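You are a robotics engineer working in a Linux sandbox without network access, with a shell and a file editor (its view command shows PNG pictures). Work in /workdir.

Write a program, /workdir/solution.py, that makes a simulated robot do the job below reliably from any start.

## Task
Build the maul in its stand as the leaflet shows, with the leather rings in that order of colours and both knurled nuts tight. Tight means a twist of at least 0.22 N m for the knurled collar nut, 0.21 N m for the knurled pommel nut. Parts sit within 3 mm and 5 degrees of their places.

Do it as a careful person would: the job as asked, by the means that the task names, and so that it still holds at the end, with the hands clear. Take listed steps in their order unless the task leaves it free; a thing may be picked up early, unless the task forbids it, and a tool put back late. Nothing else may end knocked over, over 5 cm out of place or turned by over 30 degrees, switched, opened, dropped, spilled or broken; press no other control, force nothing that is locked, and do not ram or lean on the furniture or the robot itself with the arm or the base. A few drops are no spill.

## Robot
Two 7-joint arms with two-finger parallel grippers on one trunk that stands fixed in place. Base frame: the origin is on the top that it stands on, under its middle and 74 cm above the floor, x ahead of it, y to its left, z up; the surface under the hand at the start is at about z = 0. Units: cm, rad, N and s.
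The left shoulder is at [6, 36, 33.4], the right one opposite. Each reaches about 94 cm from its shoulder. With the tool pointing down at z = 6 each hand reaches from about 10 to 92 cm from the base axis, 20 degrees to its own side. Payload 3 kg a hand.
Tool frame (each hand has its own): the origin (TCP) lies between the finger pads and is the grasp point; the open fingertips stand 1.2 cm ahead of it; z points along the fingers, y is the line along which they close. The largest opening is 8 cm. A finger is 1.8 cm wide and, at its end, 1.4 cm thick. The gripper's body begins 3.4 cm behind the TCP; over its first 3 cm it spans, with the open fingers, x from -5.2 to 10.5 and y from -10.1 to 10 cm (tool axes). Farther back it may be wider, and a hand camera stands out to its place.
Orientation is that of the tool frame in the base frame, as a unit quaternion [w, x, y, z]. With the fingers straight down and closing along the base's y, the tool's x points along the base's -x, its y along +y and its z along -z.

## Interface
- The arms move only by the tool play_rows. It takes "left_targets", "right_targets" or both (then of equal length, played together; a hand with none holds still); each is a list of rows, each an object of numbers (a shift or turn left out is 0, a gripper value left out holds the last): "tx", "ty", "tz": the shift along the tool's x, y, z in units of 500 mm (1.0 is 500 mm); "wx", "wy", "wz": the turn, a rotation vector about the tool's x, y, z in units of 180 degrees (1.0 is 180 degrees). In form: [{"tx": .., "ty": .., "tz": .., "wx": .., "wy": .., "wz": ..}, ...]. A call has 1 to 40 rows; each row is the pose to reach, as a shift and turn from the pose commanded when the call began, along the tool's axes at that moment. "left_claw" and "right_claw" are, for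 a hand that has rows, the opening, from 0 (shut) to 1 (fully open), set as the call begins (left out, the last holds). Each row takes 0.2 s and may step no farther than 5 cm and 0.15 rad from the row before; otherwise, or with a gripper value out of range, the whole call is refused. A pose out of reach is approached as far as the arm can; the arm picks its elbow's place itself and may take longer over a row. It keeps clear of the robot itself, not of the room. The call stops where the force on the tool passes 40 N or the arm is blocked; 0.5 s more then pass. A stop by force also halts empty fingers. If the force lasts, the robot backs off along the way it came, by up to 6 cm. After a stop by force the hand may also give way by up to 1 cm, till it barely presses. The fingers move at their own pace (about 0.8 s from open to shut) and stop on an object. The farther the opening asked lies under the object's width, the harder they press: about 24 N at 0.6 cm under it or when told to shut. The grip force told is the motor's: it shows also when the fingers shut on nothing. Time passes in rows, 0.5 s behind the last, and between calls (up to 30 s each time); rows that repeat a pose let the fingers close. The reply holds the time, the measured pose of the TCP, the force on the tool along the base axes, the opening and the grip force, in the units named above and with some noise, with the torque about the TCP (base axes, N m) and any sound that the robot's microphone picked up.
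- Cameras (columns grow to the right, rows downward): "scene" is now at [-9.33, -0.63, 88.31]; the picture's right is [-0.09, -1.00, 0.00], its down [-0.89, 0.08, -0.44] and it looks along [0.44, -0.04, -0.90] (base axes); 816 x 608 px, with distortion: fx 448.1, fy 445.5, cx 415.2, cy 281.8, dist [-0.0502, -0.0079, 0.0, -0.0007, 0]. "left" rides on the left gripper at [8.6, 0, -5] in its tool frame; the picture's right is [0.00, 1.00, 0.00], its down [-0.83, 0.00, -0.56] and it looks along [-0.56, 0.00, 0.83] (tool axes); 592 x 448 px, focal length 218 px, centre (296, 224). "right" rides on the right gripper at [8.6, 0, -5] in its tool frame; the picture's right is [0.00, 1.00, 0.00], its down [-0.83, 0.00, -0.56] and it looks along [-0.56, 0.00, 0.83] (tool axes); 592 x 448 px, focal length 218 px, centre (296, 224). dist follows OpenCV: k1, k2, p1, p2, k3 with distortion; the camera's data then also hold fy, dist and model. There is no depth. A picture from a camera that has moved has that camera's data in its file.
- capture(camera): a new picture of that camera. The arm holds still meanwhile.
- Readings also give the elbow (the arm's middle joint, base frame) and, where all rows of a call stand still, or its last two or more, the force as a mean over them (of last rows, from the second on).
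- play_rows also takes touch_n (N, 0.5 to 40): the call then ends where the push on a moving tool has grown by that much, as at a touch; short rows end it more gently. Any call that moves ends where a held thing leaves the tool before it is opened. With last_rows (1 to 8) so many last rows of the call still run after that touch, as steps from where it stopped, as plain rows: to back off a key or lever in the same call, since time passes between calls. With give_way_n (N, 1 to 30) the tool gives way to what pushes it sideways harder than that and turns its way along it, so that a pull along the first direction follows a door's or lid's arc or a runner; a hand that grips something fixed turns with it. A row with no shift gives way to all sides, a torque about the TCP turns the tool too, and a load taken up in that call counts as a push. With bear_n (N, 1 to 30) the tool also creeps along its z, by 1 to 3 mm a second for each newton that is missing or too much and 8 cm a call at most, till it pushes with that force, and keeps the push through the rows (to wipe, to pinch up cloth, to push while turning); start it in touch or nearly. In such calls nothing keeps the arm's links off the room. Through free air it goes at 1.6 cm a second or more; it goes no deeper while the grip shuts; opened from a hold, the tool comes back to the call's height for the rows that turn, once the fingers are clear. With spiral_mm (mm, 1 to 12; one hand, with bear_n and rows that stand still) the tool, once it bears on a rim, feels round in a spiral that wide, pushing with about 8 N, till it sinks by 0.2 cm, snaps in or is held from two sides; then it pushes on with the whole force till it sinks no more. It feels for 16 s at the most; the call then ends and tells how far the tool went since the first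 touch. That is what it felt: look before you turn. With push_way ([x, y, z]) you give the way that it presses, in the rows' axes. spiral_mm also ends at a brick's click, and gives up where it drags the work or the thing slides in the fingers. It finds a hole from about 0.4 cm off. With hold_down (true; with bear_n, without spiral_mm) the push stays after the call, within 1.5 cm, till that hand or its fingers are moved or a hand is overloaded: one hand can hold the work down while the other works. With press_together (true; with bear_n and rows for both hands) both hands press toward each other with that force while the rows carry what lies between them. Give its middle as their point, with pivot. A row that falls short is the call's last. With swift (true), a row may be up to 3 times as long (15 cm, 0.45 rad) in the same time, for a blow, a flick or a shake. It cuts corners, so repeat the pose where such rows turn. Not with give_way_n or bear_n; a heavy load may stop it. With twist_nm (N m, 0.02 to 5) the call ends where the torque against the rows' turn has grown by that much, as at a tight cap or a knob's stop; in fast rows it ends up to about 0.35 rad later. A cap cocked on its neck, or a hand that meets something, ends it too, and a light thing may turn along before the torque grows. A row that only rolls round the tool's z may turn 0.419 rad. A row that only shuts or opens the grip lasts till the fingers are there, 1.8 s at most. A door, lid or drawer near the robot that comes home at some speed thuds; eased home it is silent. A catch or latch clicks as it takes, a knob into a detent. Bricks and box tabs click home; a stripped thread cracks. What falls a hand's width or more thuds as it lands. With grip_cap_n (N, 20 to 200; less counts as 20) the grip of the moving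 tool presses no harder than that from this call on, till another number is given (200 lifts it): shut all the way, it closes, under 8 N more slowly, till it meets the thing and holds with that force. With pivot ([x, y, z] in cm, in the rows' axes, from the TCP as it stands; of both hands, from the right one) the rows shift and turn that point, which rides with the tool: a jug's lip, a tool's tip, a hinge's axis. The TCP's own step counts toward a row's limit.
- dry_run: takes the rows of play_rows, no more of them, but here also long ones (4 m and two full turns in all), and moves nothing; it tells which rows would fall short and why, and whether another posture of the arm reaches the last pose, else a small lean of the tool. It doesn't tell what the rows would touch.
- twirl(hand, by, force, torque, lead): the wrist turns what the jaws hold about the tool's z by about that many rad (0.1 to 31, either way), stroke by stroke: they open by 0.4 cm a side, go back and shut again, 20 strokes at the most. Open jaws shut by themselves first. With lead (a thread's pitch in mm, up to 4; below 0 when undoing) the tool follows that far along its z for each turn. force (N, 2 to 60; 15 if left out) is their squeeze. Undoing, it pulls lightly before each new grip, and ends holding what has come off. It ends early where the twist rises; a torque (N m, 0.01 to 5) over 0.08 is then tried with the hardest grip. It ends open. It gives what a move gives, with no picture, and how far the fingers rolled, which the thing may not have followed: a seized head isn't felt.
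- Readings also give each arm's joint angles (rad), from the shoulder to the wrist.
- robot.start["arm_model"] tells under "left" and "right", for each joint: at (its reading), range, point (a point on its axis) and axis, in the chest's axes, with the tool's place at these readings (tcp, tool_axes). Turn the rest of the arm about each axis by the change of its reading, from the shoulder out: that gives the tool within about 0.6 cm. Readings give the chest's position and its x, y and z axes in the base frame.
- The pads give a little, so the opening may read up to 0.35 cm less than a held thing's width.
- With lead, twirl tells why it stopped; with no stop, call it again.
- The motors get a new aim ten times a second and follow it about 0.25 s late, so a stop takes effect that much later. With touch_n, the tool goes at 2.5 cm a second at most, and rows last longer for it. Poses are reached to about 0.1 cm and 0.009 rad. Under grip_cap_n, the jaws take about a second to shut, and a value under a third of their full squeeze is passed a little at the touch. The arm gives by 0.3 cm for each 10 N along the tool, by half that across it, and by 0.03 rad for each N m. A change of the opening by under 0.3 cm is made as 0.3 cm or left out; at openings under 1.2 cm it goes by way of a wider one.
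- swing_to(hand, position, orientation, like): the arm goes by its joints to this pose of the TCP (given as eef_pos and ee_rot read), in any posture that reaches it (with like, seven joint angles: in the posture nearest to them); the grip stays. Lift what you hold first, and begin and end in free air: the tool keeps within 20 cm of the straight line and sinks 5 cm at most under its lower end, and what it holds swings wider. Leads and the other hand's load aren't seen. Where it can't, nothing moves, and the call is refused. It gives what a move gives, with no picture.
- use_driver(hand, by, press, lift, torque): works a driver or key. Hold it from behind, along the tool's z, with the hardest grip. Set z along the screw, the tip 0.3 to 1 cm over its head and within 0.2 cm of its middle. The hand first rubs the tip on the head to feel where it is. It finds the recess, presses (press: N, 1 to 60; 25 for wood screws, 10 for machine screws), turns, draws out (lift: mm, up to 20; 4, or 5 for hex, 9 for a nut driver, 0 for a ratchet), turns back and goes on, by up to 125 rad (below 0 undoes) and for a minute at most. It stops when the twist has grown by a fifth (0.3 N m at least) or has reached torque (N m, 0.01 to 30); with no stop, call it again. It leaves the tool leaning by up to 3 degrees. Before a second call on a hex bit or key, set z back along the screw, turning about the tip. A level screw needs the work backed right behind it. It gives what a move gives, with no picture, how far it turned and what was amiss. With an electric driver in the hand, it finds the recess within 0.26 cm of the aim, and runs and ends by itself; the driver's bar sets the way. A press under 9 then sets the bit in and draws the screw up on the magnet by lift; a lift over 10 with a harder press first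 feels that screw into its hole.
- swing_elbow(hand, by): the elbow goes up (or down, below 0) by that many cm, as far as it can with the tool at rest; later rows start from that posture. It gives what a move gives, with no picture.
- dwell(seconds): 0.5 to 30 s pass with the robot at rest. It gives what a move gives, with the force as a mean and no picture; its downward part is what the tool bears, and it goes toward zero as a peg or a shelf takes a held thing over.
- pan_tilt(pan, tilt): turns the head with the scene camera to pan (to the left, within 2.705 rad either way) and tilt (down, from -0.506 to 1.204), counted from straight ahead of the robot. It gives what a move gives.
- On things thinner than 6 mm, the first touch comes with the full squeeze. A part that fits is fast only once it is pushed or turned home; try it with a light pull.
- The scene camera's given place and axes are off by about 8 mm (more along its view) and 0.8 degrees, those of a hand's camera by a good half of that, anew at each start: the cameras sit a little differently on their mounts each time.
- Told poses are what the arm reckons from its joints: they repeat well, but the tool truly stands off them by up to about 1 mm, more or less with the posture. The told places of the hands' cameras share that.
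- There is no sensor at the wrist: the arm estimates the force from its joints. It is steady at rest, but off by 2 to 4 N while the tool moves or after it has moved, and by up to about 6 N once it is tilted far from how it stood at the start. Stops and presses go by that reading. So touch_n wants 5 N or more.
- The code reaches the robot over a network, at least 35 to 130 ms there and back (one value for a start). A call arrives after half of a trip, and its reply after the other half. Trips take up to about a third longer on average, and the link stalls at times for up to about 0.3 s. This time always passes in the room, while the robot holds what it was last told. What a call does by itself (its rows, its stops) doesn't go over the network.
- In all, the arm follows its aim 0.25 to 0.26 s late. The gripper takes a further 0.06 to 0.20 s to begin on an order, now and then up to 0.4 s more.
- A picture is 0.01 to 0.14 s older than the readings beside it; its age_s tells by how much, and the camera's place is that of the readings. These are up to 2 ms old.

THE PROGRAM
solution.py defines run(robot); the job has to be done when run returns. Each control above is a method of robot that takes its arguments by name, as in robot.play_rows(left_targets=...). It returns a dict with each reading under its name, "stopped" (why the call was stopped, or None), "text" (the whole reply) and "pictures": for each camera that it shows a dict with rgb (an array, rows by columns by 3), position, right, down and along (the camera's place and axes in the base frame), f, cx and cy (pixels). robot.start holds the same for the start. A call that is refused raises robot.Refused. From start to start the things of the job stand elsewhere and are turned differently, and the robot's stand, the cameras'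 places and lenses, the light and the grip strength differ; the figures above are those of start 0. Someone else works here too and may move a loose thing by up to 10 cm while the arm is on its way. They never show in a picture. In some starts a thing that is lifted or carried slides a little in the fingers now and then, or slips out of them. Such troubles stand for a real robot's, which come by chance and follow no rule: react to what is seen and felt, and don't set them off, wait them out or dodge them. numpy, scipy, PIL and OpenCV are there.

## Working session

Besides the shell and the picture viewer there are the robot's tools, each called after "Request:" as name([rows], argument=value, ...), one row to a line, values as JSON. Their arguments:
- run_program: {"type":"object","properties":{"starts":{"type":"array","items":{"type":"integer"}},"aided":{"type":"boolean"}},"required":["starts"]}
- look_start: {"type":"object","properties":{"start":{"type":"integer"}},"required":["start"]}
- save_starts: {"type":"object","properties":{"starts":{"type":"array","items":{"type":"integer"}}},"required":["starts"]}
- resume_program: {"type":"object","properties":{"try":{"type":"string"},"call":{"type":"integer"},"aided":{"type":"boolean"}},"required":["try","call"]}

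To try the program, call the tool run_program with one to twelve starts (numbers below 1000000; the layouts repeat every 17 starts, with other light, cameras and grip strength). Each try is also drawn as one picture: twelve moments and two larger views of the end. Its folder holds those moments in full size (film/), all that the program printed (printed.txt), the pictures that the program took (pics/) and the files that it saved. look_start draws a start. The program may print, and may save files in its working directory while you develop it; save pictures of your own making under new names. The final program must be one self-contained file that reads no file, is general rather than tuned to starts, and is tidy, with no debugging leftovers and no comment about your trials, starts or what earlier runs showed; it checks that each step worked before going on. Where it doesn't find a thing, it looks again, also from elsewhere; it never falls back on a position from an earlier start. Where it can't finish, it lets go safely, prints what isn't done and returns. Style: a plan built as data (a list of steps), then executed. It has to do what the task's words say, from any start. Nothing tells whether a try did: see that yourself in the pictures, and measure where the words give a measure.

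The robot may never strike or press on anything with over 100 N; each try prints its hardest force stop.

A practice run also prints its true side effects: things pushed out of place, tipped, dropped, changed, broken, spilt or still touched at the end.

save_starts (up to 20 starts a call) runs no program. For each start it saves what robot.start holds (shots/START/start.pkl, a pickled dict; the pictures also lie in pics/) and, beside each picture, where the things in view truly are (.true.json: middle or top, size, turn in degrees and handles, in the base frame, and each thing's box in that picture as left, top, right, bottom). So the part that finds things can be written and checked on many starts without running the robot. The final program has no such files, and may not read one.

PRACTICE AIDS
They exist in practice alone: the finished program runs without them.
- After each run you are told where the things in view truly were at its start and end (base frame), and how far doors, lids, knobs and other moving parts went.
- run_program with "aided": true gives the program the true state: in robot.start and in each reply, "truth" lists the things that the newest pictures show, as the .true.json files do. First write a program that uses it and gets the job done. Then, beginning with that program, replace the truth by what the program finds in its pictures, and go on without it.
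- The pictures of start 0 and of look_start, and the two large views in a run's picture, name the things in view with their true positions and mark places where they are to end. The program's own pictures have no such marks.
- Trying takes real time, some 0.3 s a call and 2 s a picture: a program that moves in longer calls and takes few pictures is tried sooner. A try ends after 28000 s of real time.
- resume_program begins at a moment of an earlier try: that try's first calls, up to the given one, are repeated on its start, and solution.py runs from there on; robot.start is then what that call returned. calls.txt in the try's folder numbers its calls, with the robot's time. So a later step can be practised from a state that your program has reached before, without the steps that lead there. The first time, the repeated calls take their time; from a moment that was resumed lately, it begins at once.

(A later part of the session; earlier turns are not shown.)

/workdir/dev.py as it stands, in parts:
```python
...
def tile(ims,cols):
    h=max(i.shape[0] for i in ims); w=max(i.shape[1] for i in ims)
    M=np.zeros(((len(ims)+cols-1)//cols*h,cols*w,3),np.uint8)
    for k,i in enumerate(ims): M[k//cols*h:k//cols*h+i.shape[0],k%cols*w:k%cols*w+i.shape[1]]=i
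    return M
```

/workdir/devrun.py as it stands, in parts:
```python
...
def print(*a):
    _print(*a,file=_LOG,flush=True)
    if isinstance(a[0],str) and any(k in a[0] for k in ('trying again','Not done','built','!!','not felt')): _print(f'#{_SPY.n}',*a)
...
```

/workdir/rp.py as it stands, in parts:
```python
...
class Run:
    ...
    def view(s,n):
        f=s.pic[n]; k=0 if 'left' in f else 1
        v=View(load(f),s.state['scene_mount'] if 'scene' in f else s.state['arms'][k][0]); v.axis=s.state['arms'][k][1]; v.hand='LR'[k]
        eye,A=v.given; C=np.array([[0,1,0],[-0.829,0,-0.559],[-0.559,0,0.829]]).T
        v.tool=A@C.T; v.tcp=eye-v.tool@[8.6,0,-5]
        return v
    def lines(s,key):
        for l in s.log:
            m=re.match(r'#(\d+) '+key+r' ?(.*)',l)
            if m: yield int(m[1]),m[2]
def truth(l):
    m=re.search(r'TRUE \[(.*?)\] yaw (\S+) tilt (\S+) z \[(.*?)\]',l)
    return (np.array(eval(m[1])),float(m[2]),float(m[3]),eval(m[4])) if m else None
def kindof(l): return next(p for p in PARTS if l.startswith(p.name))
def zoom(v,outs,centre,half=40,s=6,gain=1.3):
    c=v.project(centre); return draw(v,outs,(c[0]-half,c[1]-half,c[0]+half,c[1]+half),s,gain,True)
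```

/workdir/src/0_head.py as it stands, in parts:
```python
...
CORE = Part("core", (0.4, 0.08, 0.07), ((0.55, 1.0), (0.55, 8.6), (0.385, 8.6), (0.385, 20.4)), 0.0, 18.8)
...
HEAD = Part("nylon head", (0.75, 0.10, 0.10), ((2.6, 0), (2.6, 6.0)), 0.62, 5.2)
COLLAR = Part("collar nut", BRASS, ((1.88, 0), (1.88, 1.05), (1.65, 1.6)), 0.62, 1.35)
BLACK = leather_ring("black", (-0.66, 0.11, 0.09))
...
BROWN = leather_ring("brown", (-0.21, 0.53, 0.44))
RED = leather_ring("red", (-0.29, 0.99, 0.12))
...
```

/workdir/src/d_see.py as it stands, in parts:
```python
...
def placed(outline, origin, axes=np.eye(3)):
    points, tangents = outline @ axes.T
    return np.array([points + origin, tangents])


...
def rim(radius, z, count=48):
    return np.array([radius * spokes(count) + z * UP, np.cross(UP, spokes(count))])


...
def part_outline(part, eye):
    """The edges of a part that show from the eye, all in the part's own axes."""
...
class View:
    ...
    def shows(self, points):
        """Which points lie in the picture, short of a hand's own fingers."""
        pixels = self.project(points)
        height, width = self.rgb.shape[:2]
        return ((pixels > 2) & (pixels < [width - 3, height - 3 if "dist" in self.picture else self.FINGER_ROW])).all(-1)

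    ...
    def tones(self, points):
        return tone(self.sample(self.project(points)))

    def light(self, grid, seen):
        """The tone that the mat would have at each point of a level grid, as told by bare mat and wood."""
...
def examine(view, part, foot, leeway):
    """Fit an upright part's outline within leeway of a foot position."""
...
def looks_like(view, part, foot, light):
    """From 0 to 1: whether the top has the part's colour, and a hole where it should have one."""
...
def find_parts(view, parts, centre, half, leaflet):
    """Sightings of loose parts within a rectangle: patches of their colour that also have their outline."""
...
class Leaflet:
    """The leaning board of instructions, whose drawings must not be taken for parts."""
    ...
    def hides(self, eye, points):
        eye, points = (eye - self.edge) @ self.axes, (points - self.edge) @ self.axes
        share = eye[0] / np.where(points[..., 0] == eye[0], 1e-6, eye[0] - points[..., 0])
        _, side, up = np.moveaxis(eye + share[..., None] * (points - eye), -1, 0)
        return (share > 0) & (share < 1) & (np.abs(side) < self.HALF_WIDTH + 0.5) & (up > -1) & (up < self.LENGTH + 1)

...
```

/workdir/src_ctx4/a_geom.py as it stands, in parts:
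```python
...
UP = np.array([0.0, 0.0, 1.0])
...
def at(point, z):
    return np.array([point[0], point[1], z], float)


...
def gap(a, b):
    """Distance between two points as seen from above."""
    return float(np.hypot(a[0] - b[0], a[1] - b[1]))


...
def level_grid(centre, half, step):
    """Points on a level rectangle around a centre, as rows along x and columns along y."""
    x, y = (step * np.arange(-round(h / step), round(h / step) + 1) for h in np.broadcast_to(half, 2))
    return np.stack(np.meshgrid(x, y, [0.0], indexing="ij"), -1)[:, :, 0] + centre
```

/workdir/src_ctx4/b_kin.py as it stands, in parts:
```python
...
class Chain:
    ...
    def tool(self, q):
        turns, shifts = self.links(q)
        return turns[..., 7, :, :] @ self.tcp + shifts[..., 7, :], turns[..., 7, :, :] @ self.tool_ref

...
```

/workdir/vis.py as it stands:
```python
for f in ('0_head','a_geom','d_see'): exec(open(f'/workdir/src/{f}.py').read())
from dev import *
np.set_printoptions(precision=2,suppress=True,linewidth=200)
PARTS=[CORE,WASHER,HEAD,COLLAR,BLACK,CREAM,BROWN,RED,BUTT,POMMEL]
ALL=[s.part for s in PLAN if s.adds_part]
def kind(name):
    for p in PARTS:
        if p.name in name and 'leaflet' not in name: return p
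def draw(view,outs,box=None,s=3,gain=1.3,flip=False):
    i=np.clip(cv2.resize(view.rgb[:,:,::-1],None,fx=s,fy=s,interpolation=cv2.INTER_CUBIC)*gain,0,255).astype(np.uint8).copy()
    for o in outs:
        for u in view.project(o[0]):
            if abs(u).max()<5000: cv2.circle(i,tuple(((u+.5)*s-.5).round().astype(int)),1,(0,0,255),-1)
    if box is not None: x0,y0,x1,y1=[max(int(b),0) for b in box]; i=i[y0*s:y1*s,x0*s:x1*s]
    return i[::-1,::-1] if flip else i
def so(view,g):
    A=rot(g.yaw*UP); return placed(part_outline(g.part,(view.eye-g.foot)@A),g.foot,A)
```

```bash
cd /workdir && cat > t28.py <<'E'
from rp import *
cases=[(51,77),(51,287),(51,359),(54,73),(54,391),(55,513),(60,452),(62,592),(63,345),(63,545),(65,181),(66,365),(66,473),(67,154),(67,446),(67,544)]
ims=[]
for s,n in cases:
    r=Run(f'043_start{s}'); v=r.view(n); lf=Leaflet(*r.state['leaflet'])
    sh=[l for k,l in r.lines('sharpen') if n-4<=k<n]
    c=at(v.tcp,0); seen=find_parts(v,PARTS,c,13,lf)
    print(s,n,v.hand,'tcp',v.tcp,'tilt',round(np.degrees(np.arccos(-v.tool[2,2]))),sh[-1][:90] if sh else '','|',[(t.part.name[:5],t.foot[:2],round(float(t.score),2)) for t in seen if gap(t.foot,c)<6])
    ims.append(cv2.resize(v.rgb[:330,96:496,::-1].astype(np.uint8)[::-1,::-1],None,fx=1,fy=1))
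cv2.imwrite('v/a.png',tile(ims,4))
E
python3 t28.py
```

```text
51 77 R tcp [43.54 10.3   6.12] tilt 1 pommel nut [43.48 10.4   0.  ] -0.0 0.77 TRUE [43.4, 10.4, 1.1] yaw 75.0 tilt 0 z [0.0, 2. | [('pomme', array([45.7 , 15.45]), 0.66)]
51 287 L tcp [ 14.81 -12.63  14.84] tilt 1  | []
51 359 L tcp [ 34.96 -11.61   5.84] tilt 1 brown leather ring [ 35.01 -11.67   0.  ] 0.0 0.66 TRUE [35.1, -11.6, 0.5] yaw -50.0 tilt  | []
54 73 L tcp [42.26  2.89  5.84] tilt 1 black leather ring [42.27  2.78  0.  ] 0.0 0.63 TRUE [42.3, 2.7, 0.5] yaw 180.0 tilt 0 z [ | []
54 391 L tcp [12.19 -8.79  5.81] tilt 1 red leather ring [12.18 -8.78  0.  ] -0.0 0.69 TRUE [12.2, -8.8, 0.5] yaw 14.0 tilt 0 z [0 | []
55 513 L tcp [ 17.57 -16.76   5.9 ] tilt 1 cream leather ring [ 17.59 -16.71   0.  ] 0.0 0.83 TRUE [17.6, -16.7, 0.5] yaw -14.0 tilt  | []
60 452 L tcp [ 35.9  -12.69   5.8 ] tilt 1 brown leather ring [ 35.98 -12.71   0.  ] 0.0 0.73 TRUE [36.0, -12.6, 0.5] yaw 82.0 tilt 0 | []
62 592 L tcp [27.34 -8.96  5.85] tilt 1 black leather ring [27.32 -8.86  0.  ] -0.0 0.75 TRUE [27.4, -8.9, 0.5] yaw -93.0 tilt 0 z | []
63 345 L tcp [38.69 -6.42  5.82] tilt 1 black leather ring [38.59 -6.46  0.  ] -0.0 0.6 TRUE [38.6, -6.4, 0.5] yaw 171.0 tilt 0 z  | []
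63 545 R tcp [38.48 -6.5  14.96] tilt 1  | []
65 181 R tcp [36.8  29.51 15.02] tilt 1  | []
66 365 R tcp [17.71  5.58  6.03] tilt 1 brown leather ring [17.81  5.74  0.  ] 0.0 0.75 TRUE [17.8, 5.7, 0.5] yaw -98.0 tilt 0 z [ | []
66 473 L tcp [45.48 10.73 14.84] tilt 1  | []
67 154 L tcp [35.12 70.28  5.81] tilt 1 brass washer [35.18 70.35  0.  ] 0.0 0.86 TRUE [35.3, 70.4, 0.4] yaw 66.0 tilt 0 z [0.0, 0 | [('brass', array([37.15, 75.87]), 0.75)]
67 446 L tcp [41.9  16.97  5.83] tilt 1 brown leather ring [41.82 17.01  0.  ] 0.0 0.67 TRUE [41.9, 17.0, 0.5] yaw -24.0 tilt 0 z  | []
67 544 R tcp [30.38 28.34  5.96] tilt 1 brown leather ring [30.25 28.41  0.  ] 0.0 0.56 TRUE [30.5, 28.3, 0.5] yaw -105.0 tilt 0 z | []
```

View /workdir/v/a.png

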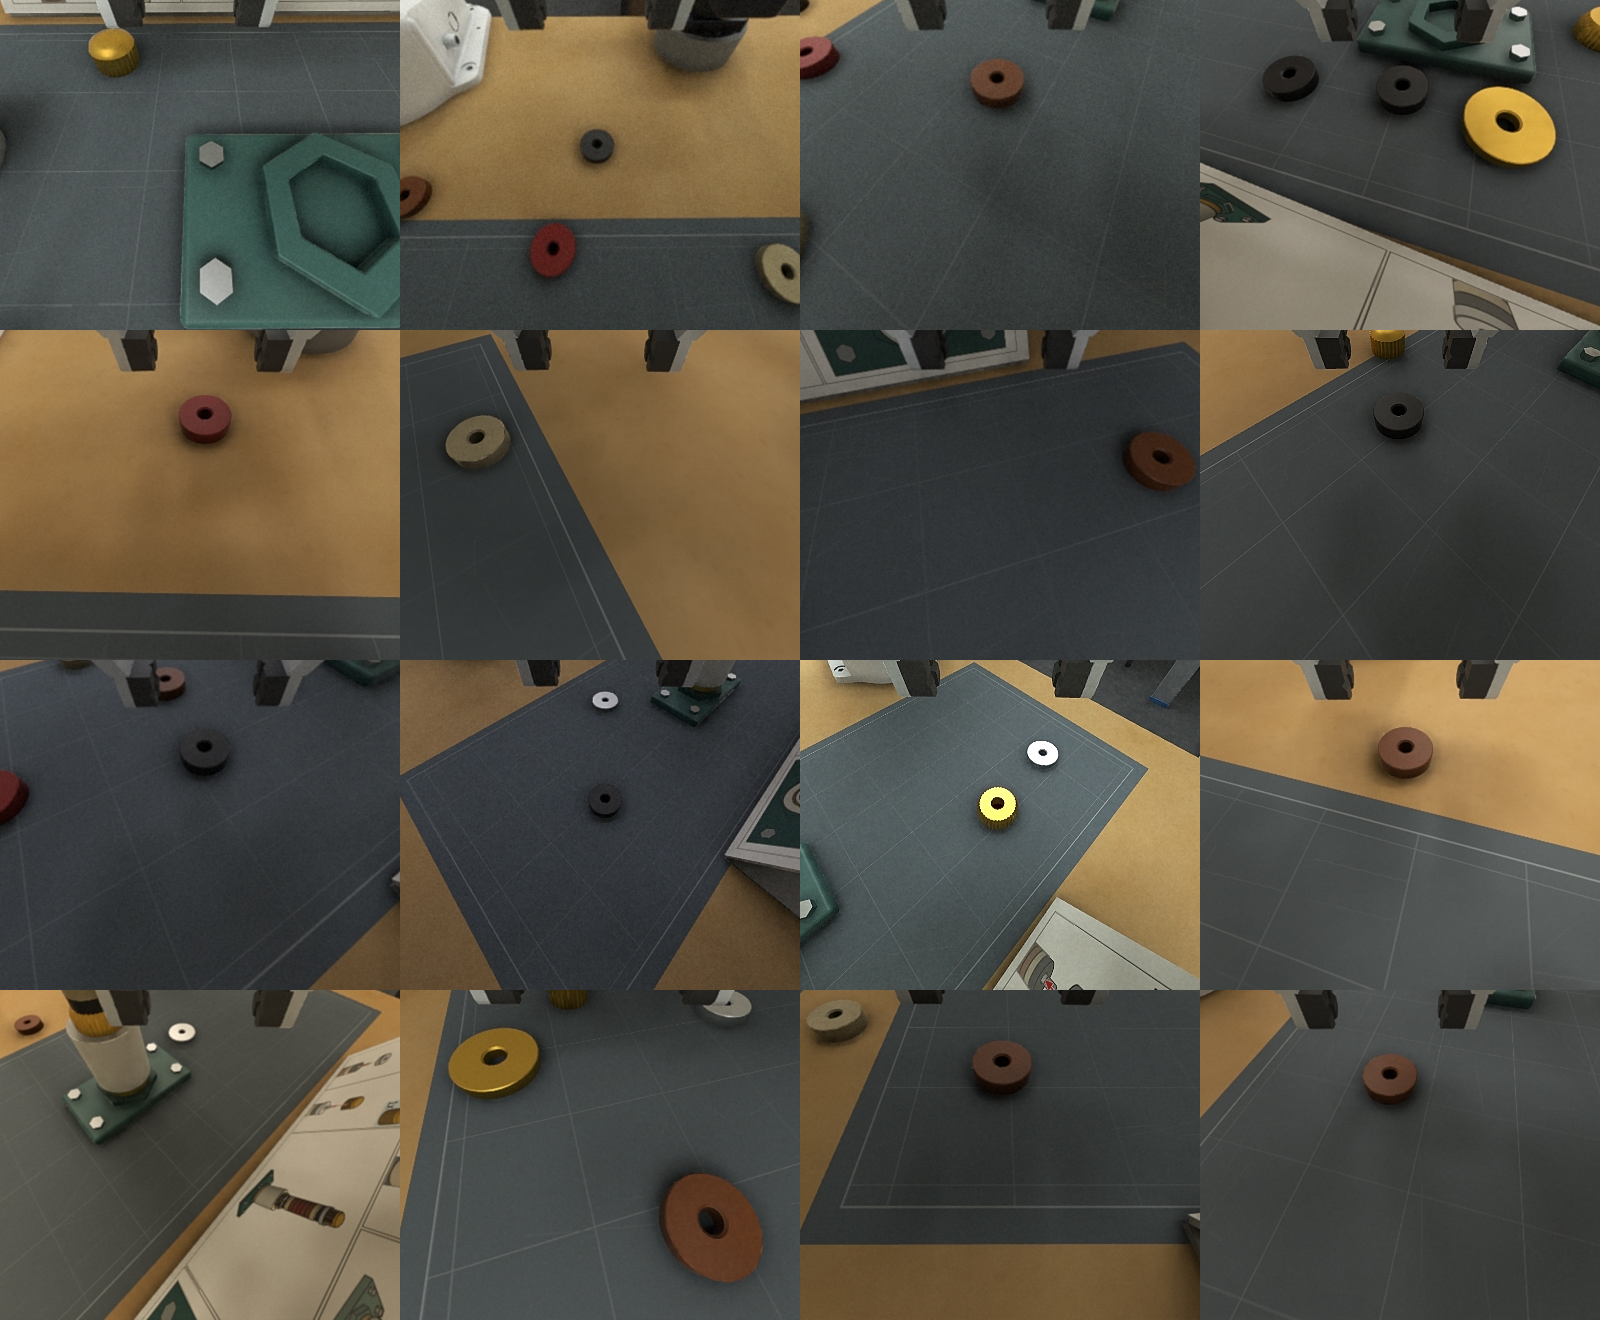

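```bash
cd /workdir && cat > t29.py <<'E'
from rp import *
bad=[(51,287,BLACK,(14.9,-12.7)),(51,359,BROWN,(35.1,-11.6)),(54,73,BLACK,(42.3,2.7)),(54,391,RED,(12.2,-8.8)),(62,592,BLACK,(27.4,-8.9)),(63,345,BLACK,(38.6,-6.4)),(63,545,BLACK,(38.6,-6.4)),(65,181,COLLAR,(36.9,29.4)),(66,365,BROWN,(17.8,5.7)),(67,446,BROWN,(41.9,17)),(67,544,BROWN,(30.5,28.3))]
def stat(v,p,f,lf,half):
    grid=level_grid(at(f,0),half,.25); L=v.light(grid,v.shows(grid)&~lf.hides(v.eye,grid)); L=L[len(L)//2,len(L)//2]
    s=examine(v,p,at(f,0),0.5); radius,z=(1.25,1.0) if p is CORE else (0.65*p.radius,p.height)
    top=np.median(v.tones(s.foot+rim(radius,z)[0]),0)
    return s.score,looks_like(v,p,s.foot,L),top-L,L,top
if __name__=='__main__':
  for s,n,p,f in bad:
    r=Run(f'043_start{s}'); v=r.view(n); lf=Leaflet(*r.state['leaflet'])
    e,l,c,L,top=stat(v,p,f,lf,6 if v.tcp[2]<8 else 13); print(s,n,p.name[:5],'edge %.2f like %.2f'%(e,l),c,'want',p.colour,'light',L)
  D={}
  for s in (51,53,54,55,56,60,61,62,63,65,66,67):
    r=Run(f'043_start{s}'); lf=Leaflet(*r.state['leaflet'])
    for n,l in r.lines('sharpen'):
        v=r.view(n); p=kindof(l); T=truth(l)
        if T is None: continue
        e,lk,c,L,top=stat(v,p,T[0],lf,6 if v.tcp[2]<8 else 13); D.setdefault((p.name[:5],v.tcp[2]<8),[]).append([e,lk,*c])
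  for k in sorted(D): a=np.array(D[k]); print(k,len(a),'min',a.min(0),'med',np.median(a,0),'max',a.max(0)[2:])
E
python3 t29.py
```

```text
51 287 black edge 0.79 like 0.65 [-0.26  0.1   0.04] want (-0.66, 0.11, 0.09) light [ 4.24 -0.09  0.01]
51 359 brown edge 0.67 like 0.79 [-0.03  0.45  0.29] want (-0.21, 0.53, 0.44) light [ 4.33 -0.08  0.01]
54 73 black edge 0.72 like 0.59 [-0.22  0.08  0.05] want (-0.66, 0.11, 0.09) light [ 4.1  -0.04  0.03]
54 391 red l edge 0.76 like 0.56 [0.05 0.67 0.05] want (-0.29, 0.99, 0.12) light [ 4.18 -0.04  0.02]
62 592 black edge 0.75 like 0.57 [-0.21  0.08  0.04] want (-0.66, 0.11, 0.09) light [ 4.13 -0.04  0.02]
63 345 black edge 0.64 like 0.57 [-0.23  0.07  0.04] want (-0.66, 0.11, 0.09) light [ 4.12 -0.06 -0.06]
63 545 black edge 0.78 like 0.61 [-0.25  0.08  0.03] want (-0.66, 0.11, 0.09) light [ 4.07 -0.07 -0.07]
65 181 colla edge 0.85 like 0.50 [0.79 0.12 0.63] want (0.25, 0.33, 0.97) light [ 4.56 -0.12 -0.01]
66 365 brown edge 0.76 like 0.67 [0.02 0.42 0.24] want (-0.21, 0.53, 0.44) light [ 4.47 -0.06  0.01]
67 446 brown edge 0.73 like 0.57 [0.08 0.4  0.22] want (-0.21, 0.53, 0.44) light [ 4.02 -0.06  0.02]
67 544 brown edge 0.75 like 0.64 [0.01 0.4  0.23] want (-0.21, 0.53, 0.44) light [ 4.26 -0.04  0.03]
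('black', np.False_) 18 min [ 0.75  0.79 -0.69  0.08  0.04] med [ 0.82  0.99 -0.6   0.11  0.07] max [-0.4   0.12  0.11]
('black', np.True_) 14 min [ 0.63  0.85 -0.72  0.1   0.05] med [ 0.75  0.98 -0.6   0.12  0.08] max [-0.43  0.14  0.12]
('brass', np.False_) 13 min [0.8  0.97 0.15 0.3  0.93] med [0.88 0.99 0.27 0.33 1.  ] max [0.63 0.34 1.02]
('brass', np.True_) 12 min [0.75 0.94 0.11 0.29 0.89] med [0.8  0.99 0.26 0.33 1.  ] max [0.68 0.35 1.02]
('brown', np.False_) 43 min [ 0.68  0.68 -0.25  0.42  0.25] med [ 0.78  0.99 -0.21  0.55  0.45] max [0.01 0.58 0.5 ]
('brown', np.True_) 38 min [ 0.65  0.87 -0.33  0.48  0.33] med [ 0.72  0.98 -0.23  0.55  0.46] max [-0.03  0.58  0.52]
('butt ', np.False_) 3 min [0.72 0.95 0.68 0.07 0.02] med [0.76 0.96 0.97 0.08 0.03] max [1.   0.08 0.07]
('butt ', np.True_) 3 min [0.72 0.95 0.68 0.07 0.04] med [0.73 0.98 0.82 0.07 0.04] max [1.   0.09 0.08]
('colla', np.False_) 10 min [0.74 0.94 0.27 0.27 0.89] med [0.81 0.99 0.41 0.31 0.97] max [0.71 0.34 1.03]
('colla', np.True_) 10 min [0.76 0.92 0.25 0.29 0.88] med [0.81 0.98 0.34 0.32 0.98] max [0.83 0.35 1.04]
('core', np.False_) 28 min [0.67 0.82 0.48 0.05 0.02] med [0.79 0.96 0.66 0.07 0.04] max [1.05 0.07 0.06]
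('cream', np.False_) 17 min [0.73 0.99 0.51 0.16 0.26] med [0.81 1.   0.57 0.17 0.29] max [0.61 0.18 0.3 ]
('cream', np.True_) 16 min [0.72 0.97 0.47 0.15 0.24] med [0.77 0.99 0.58 0.17 0.28] max [0.66 0.18 0.3 ]
('nylon', np.False_) 26 min [0.7  0.92 0.74 0.08 0.06] med [0.81 0.99 0.9  0.09 0.09] max [1.11 0.1  0.11]
('pomme', np.False_) 5 min [0.7  0.99 0.2  0.32 0.92] med [0.75 0.99 0.3  0.33 0.93] max [0.44 0.33 0.98]
('pomme', np.True_) 4 min [0.69 0.9  0.36 0.3  0.82] med [0.71 0.96 0.39 0.31 0.88] max [0.49 0.33 0.99]
('red l', np.False_) 9 min [ 0.71  0.83 -0.36  0.81  0.07] med [ 0.78  0.98 -0.31  1.04  0.13] max [-0.09  1.07  0.15]
('red l', np.True_) 10 min [ 0.66  0.92 -0.4   0.95  0.09] med [ 0.74  0.98 -0.32  1.04  0.13] max [-0.23  1.11  0.15]
```

```bash
cd /workdir && sed -n '80,96p' runs/043_start53/calls.txt | cut -c1-200; python3 - <<'E'
from rp import *
r=Run('043_start53'); print(sorted(r.pic)[14:24])
ims=[r.view(n).rgb[::-1,::-1,::-1].astype(np.uint8) for n in (81,83,95)]
cv2.imwrite('v/a.png',tile(ims,3))
E
ls runs/043_start53 runs/043_start53/film | head -30
```

```text
80 141.9 s play_rows
81 142.0 s capture
82 143.7 s play_rows
83 143.8 s capture
84 146.8 s swing_to
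85 148.3 s swing_to
86 150.1 s swing_to
87 150.1 s dry_run
88 152.4 s play_rows
89 155.4 s play_rows
90 156.8 s play_rows
91 158.5 s play_rows
92 160.7 s swing_to
93 160.8 s dry_run
94 161.7 s play_rows
95 161.8 s capture
96 165.2 s swing_to
[63, 68, 73, 76, 81, 83, 95, 100, 105, 107]
runs/043_start53:
calls.txt
film
film.png
log.txt
pics
printed.txt
solution.py
state_69.pkl

runs/043_start53/film:
00_0s.png
01_32s.png
02_72s.png
03_108s.png
04_157s.png
05_216s.png
06_324s.png
07_403s.png
08_511s.png
09_575s.png
10_661s.png
11_711s.png
```

View /workdir/v/a.png

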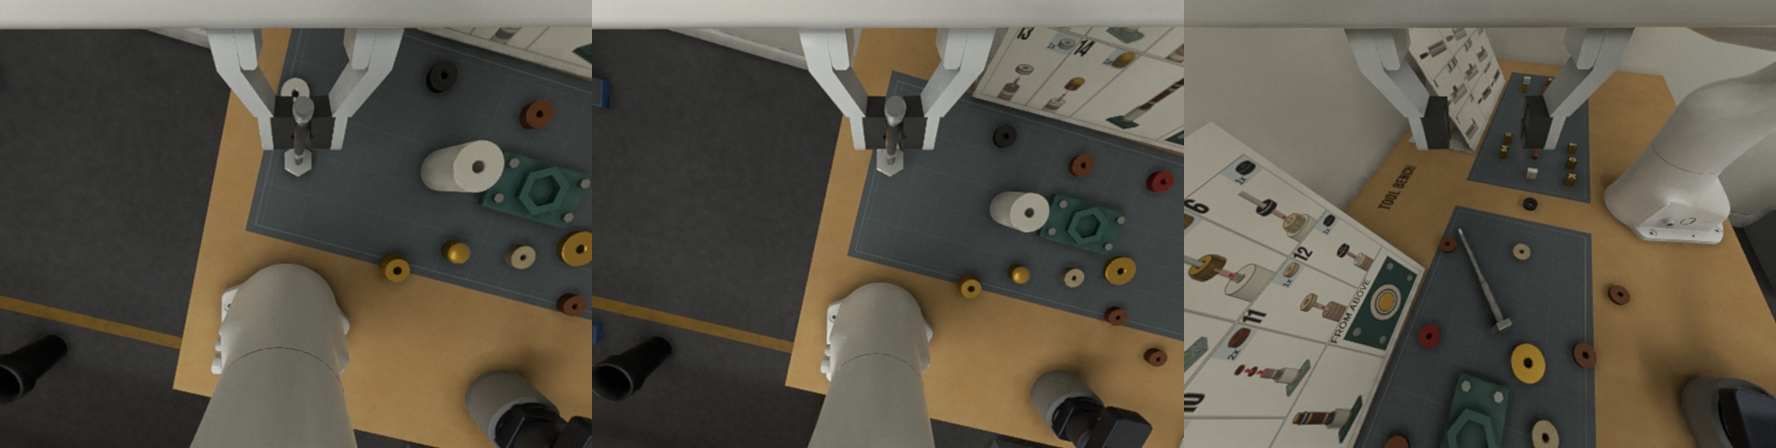

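```bash
cd /workdir && python3 - <<'E'
from rp import *
i=cv2.imread('runs/043_start53/film/04_157s.png'); print(i.shape); cv2.imwrite('v/a.png',i)
E
grep -n -E "^#(8[4-9]|9[0-2]) " runs/043_start53/log.txt | cut -c1-250; grep -E "find_held core" runs/043_start65/log.txt runs/043_start67/log.txt | cut -c14-200
```

```text
(400, 640, 3)
t65/log.txt:#84 find_held core foot [23.75 37.3   0.01] intool [-13.14  -0.01  13.43] lean [40.1  0. ] yaw 31.2 TRUE [23.8, 37.3, 10.2] yaw 92.0 tilt 0 z [0.0, 20.4]
t65/log.txt:#86 find_held core foot [29.4  37.2   5.76] intool [-13.15  -0.02  13.33] lean [40.3  0. ] yaw 31.3 TRUE [29.4, 37.3, 15.9] yaw 92.0 tilt 0 z [5.7, 26.1]
t65/log.txt:#110 find_held core foot [37.93 21.52  0.01] intool [-0.    0.01 18.78] lean [-0.1 -0.1] yaw 2.4 TRUE [38.0, 21.5, 10.2] yaw 62.0 tilt 0 z [0.0, 20.4]
t65/log.txt:#114 find_held core foot [30.79  9.62 10.59] intool [-0.23  0.01 19.2 ] lean [ 0.6 -0.1] yaw 29.9 TRUE [31.0, 9.5, 21.2] yaw 89.0 tilt 0 z [11.0, 31.4]
t65/log.txt:#116 find_held core foot [30.99  9.55  2.95] intool [-0.16  0.01 19.19] lean [ 0.4 -0.1] yaw 29.7 TRUE [31.0, 9.5, 13.6] yaw 89.0 tilt 1 z [3.3, 23.8]
t67/log.txt:#116 find_held core foot [24.97 52.8   0.01] intool [-9.35 -0.01 16.36] lean [28.4  0.1] yaw 13.5 TRUE [25.0, 52.8, 10.2] yaw -45.0 tilt 0 z [0.0, 20.5]
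t67/log.txt:#118 find_held core foot [27.71 55.61  7.04] intool [-9.28 -0.01 16.29] lean [28.3  0.1] yaw 13.4 TRUE [27.8, 55.7, 17.1] yaw -45.0 tilt 0 z [6.9, 27.4]
t67/log.txt:#136 find_held core foot [30.77 60.31  0.01] intool [ 0.12 -0.01 18.84] lean [-0.3 -0.1] yaw 14.0 TRUE [30.9, 60.4, 10.2] yaw -45.0 tilt 0 z [0.0, 20.5]
t67/log.txt:#140 find_held core foot [35.74 44.34 10.97] intool [-0.19 -0.   18.83] lean [ 0.7 -0.1] yaw -149.9 TRUE [35.9, 44.4, 21.2] yaw 150.0 tilt 0 z [11.0, 31.4]
t67/log.txt:#142 find_held core foot [35.96 44.35  3.03] intool [-0.12  0.01 18.69] lean [ 0.5 -0.1] yaw -149.7 TRUE [35.9, 44.3, 13.1] yaw 150.0 tilt 1 z [2.9, 23.4]
```

View /workdir/v/a.png

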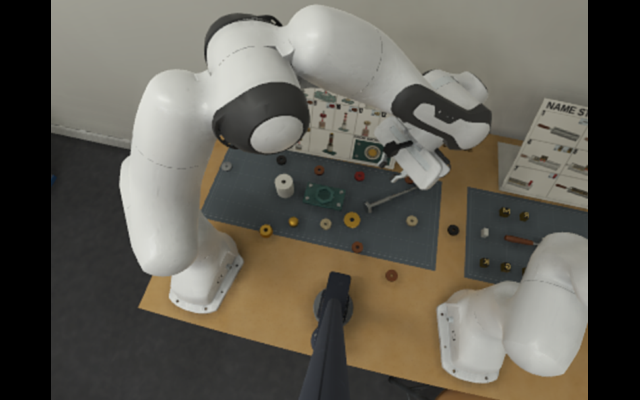

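```bash
cd /workdir && cat > t30.py <<'E'
from rp import *
S=sys.argv[2:] if 0 else (51,53,54,55,56,60,61,62,63,65,66,67)
def nums(s): return np.array([float(x) for x in re.findall(r'-?\d+\.?\d*',s)])
D={}
for s in S:
    r=Run(f'043_start{s}')
    for n,l in r.lines('find_held'):
        p=kindof(l); T=truth(l)
        if T is None: continue
        a=nums(l.split('TRUE')[0]); f,it,lean=a[:3],a[3:6],a[6:8]
        if abs(lean[0])>12: continue
        D.setdefault(p.name[:5],[]).append([it[0],it[1],it[2]-p.grip,lean[0],T[2],f[2]-T[3][0],s,n])
    A=np.array([nums(l)[:2] for n,l in r.lines('find_axis')])
    if len(A): print(s,'axis n',len(A),'max',np.abs(A).max(0),'rms',A.std(0))
for k,a in D.items():
    a=np.array(a); print(k,len(a),'min',a.min(0)[:6],'max',a.max(0)[:6]); 
    for x in a:
        if abs(x[5])>0.2 or abs(x[3])>x[4]+3: print('    ',x)
E
sed -i '1a import sys' t30.py; python3 t30.py; grep -h -E "stroke|find_gap" runs/043_start56/log.txt | cut -c1-70 | tail -24 | tr '\n' '|'; echo; grep -h -E "stroke|find_gap" runs/043_start67/log.txt | cut -c1-70 | tail -22 | tr '\n' '|'
```

```text
51 axis n 16 max [0.03 0.15] rms [0.02 0.05]
54 axis n 8 max [0.06 0.08] rms [0.02 0.05]
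55 axis n 15 max [0.04 0.07] rms [0.01 0.04]
56 axis n 12 max [0.04 0.09] rms [0.02 0.04]
60 axis n 15 max [0.05 0.21] rms [0.02 0.06]
61 axis n 2 max [0.05 0.03] rms [0.01 0.01]
62 axis n 12 max [0.05 0.06] rms [0.02 0.02]
63 axis n 12 max [0.08 0.08] rms [0.04 0.04]
65 axis n 3 max [0.03 0.08] rms [0.01 0.03]
66 axis n 10 max [0.08 0.08] rms [0.03 0.04]
67 axis n 9 max [0.05 0.11] rms [0.02 0.05]
core 33 min [-0.35 -0.03 -0.15 -0.4   0.   -0.64] max [0.18 0.02 0.66 1.1  1.   0.17]
     [-0.11 -0.01  0.39  0.3   0.   -0.41 51.   94.  ]
     [-0.16 -0.02  0.49  0.5   0.   -0.44 51.   96.  ]
     [-0.05  0.02  0.42  0.1   0.   -0.37 61.   82.  ]
     [ -0.33   0.01   0.63   1.     0.    -0.64  62.   133.  ]
     [ -0.35   0.02   0.66   1.1    1.    -0.64  62.   135.  ]
     [ -0.23   0.01   0.4    0.6    0.    -0.41  65.   114.  ]
     [ -0.16   0.01   0.39   0.4    1.    -0.35  65.   116.  ]
brass 23 min [-0.1  -0.07 -0.09 -0.2   0.   -0.09] max [0.05 0.05 0.08 1.6  0.   0.15]
nylon 21 min [-0.18 -0.06 -0.05 -2.4   0.   -0.05] max [0.06 0.07 0.06 0.7  0.   0.09]
colla 20 min [-0.12 -0.07 -0.15 -1.6   0.   -0.08] max [0.05 0.07 0.1  0.2  0.   0.07]
black 25 min [-0.12 -0.05 -0.06 -0.8   0.   -0.06] max [0.05 0.07 0.06 2.3  0.   0.1 ]
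cream 30 min [-0.15 -0.08 -0.09 -1.    0.   -0.1 ] max [0.1  0.07 0.07 2.5  0.   0.18]
brown 69 min [-0.14 -0.09 -0.11 -1.4   0.   -0.02] max [0.13 0.07 0.06 2.9  0.   0.15]
red l 16 min [-0.05 -0.06 -0.11 -1.1   0.   -0.04] max [0.08 0.07 0.04 2.4  0.   0.13]
butt  6 min [-0.1  -0.06 -0.15  0.2   0.   -0.04] max [-0.04  0.04  0.04  1.8   0.    0.14]
pomme 8 min [-0.14 -0.01 -0.09 -0.1   0.   -0.01] max [-0.02  0.04  0.05  1.4   1.    0.04]
stroke 2.33 twist -0.03|stroke 2.33 twist 0.15|stroke 2.33 twist 0.0|stroke 2.33 twist 0.02|stroke 2.33 twist -0.01|stroke 2.33 twist 0.01|stroke 2.33 twist 0.02|stroke 2.33 twist -0.09|stroke 2.33 twist 0.01|#248 find_gap collar nut -0.07309669359334842 TRUE [36.0, 4.5, 9.9] ya|stroke 0.35 twist -0.02|stroke 0.35 twist -0.01|stroke 0.35 twist -0.02|stroke 0.35 twist -0.01|stroke 0.35 twist 0.0|stroke 0.35 twist -0.05|stroke 0.35 twist 0.02|stroke 0.35 twist 0.02|stroke 0.35 twist 0.03|stroke 0.35 twist 0.15|stroke 0.35 twist 0.2|stroke 0.35 twist 0.0|stroke 0.35 twist 0.2|#303 find_gap collar nut -0.06824409869061429 TRUE [36.0, 4.5, 9.8] ya|
stroke 1.56 twist 0.03|stroke 1.56 twist -0.02|stroke 1.56 twist -0.04|stroke 1.56 twist 0.17|stroke 1.56 twist -0.22|stroke 1.56 twist 0.04|stroke 1.56 twist 0.01|#336 find_gap collar nut -0.09948139783535667 TRUE [36.0, 44.5, 9.9] y|stroke 0.35 twist -0.01|stroke 0.35 twist 0.06|stroke 0.35 twist -0.14|stroke 0.35 twist 0.0|stroke 0.35 twist -0.03|stroke 0.35 twist 0.08|stroke 0.35 twist 0.0|stroke 0.35 twist 0.0|stroke 0.35 twist -0.01|stroke 0.35 twist -0.02|stroke 0.35 twist 0.08|stroke 0.35 twist 0.0|stroke 0.35 twist 0.0|#391 find_gap collar nut -0.142485332632025 TRUE [36.0, 44.5, 9.8] yaw|
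```

```bash
cd /workdir && cat > t31.py <<'E'
from rp import *
ims=[]
for s in (51,54,55,56,60,62,63,66,67):
    r=Run(f'043_start{s}'); out=[]
    for l in r.log:
        if l.startswith('stroke'):
            w=l.split(); 
            if w[1]=='0.35': out.append(w[3])
            elif not out or not out[-1].startswith('L'): out.append('L'+w[1])
        elif 'find_gap collar' in l: out.append('[gap %.2f z%.1f yaw%d]'%(float(l.split()[4]),truth(l)[3][0],truth(l)[1]))
    G=[n for n,l in r.lines('find_gap') if l.startswith('collar')]; v=r.view(G[1]); print(s,v.hand,*out)
    print('   pom',[(round(float(l.split()[2]),2),truth(l)[3][0],truth(l)[1]) for n,l in r.lines('find_gap') if l.startswith('pommel')],[l.split('rolled:')[1][:7]+('S' if 'rose' in l else '') for l in r.log if 'twirl' in l])
    if s in (51,56,67,62):
        for n in G[1],G[-1]:
            v=r.view(n); seat=at(v.axis,9); ims.append(zoom(v,[placed(part_outline(COLLAR,v.eye-seat),seat),placed(part_outline(HEAD,v.eye-seat+6*UP),seat-6*UP)],seat+0.5*UP,half=50,s=4,gain=1.5))
cv2.imwrite('v/a.png',tile(ims,4))
E
python3 t31.py
```

```text
51 R [gap 1.02 z10.1 yaw52] L2.28 [gap 0.10 z9.1 yaw-99] L1.26 0.0 0.02 0.03 0.16 0.0 0.1 0.26 0.42 [gap 0.02 z9.0 yaw41]
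   pom [(0.58, 21.1, -15.0), (0.42, 20.8, -155.0), (0.01, 20.5, 66.0), (-0.01, 20.4, -146.0), (-0.09, 20.4, 42.0), (-0.12, 20.4, -31.0), (-0.09, 20.4, -33.0)] [' 14.992', ' 14.992', ' 3.7 st', ' 3.002 ', ' 1.449 S', ' 0.192 S']
54 R [gap 1.03 z10.0 yaw170] L2.28 [gap 0.10 z9.1 yaw17] L1.22 [gap -0.02 z9.0 yaw-125] -0.04 0.02 -0.05 0.37 -0.09 0.43 [gap 0.01 z9.0 yaw153]
   pom [] []
55 R [gap 1.04 z10.0 yaw-104] L2.3 [gap 0.02 z9.1 yaw77] 0.0 -0.05 -0.02 -0.2 -0.05 -0.02 0.02 -0.02 -0.03 0.06 -0.06 0.46 0.51 [gap 0.01 z9.0 yaw-124]
   pom [(0.69, 21.1, -118.0), (0.36, 20.8, 102.0), (0.11, 20.5, -40.0), (-0.2, 20.3, -143.0), (-0.06, 20.3, -152.0)] [' 14.992', ' 14.992', ' 7.487 S', ' 0.035 S']
56 R [gap 1.05 z10.0 yaw148] L2.33 [gap -0.07 z9.1 yaw-53] -0.02 -0.01 -0.02 -0.01 0.0 -0.05 0.02 0.02 0.03 0.15 0.2 0.0 0.2 [gap -0.07 z9.0 yaw132]
   pom [] []
60 R [gap 1.04 z10.0 yaw-70] L2.31 [gap 0.09 z9.1 yaw109] L2.34 [gap 0.03 z9.0 yaw-28] -0.02 -0.03 0.48 0.48 [gap 0.02 z9.0 yaw-86]
   pom [(0.75, 21.1, 63.0), (0.38, 20.8, -78.0), (0.1, 20.5, 141.0), (0.08, 20.4, 50.0), (0.08, 20.3, 43.0)] [' 14.992', ' 14.992', ' 7.121 S', ' 0.035 S']
62 L [gap 1.02 z10.0 yaw-14] L2.26 [gap 0.05 z9.1 yaw-158] -0.05 -0.03 0.09 -0.02 0.02 -0.02 -0.02 0.0 -0.01 -0.03 0.06 0.14 0.69 0.5 [gap 0.01 z9.0 yaw-31]
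   pom [] []
63 L [gap 1.03 z10.1 yaw-103] L2.29 0.1 -0.07 -0.02 -0.13 -0.09 -0.02 -0.13 -0.04 0.04 0.14 0.49 0.47 [gap 0.01 z9.0 yaw-117]
   pom [] []
66 L [gap 1.05 z10.0 yaw-164] L2.33 [gap 0.06 z9.1 yaw0] L1.2 [gap 0.03 z9.0 yaw-69] -0.01 -0.18 0.03 0.0 0.08 0.5 0.51 [gap -0.00 z9.0 yaw179]
   pom [] []
67 L [gap 0.98 z10.0 yaw109] L1.56 [gap -0.10 z9.1 yaw24] -0.01 0.06 -0.14 0.0 -0.03 0.08 0.0 0.0 -0.01 -0.02 0.08 0.0 0.0 [gap -0.14 z9.0 yaw124]
   pom [] []
```

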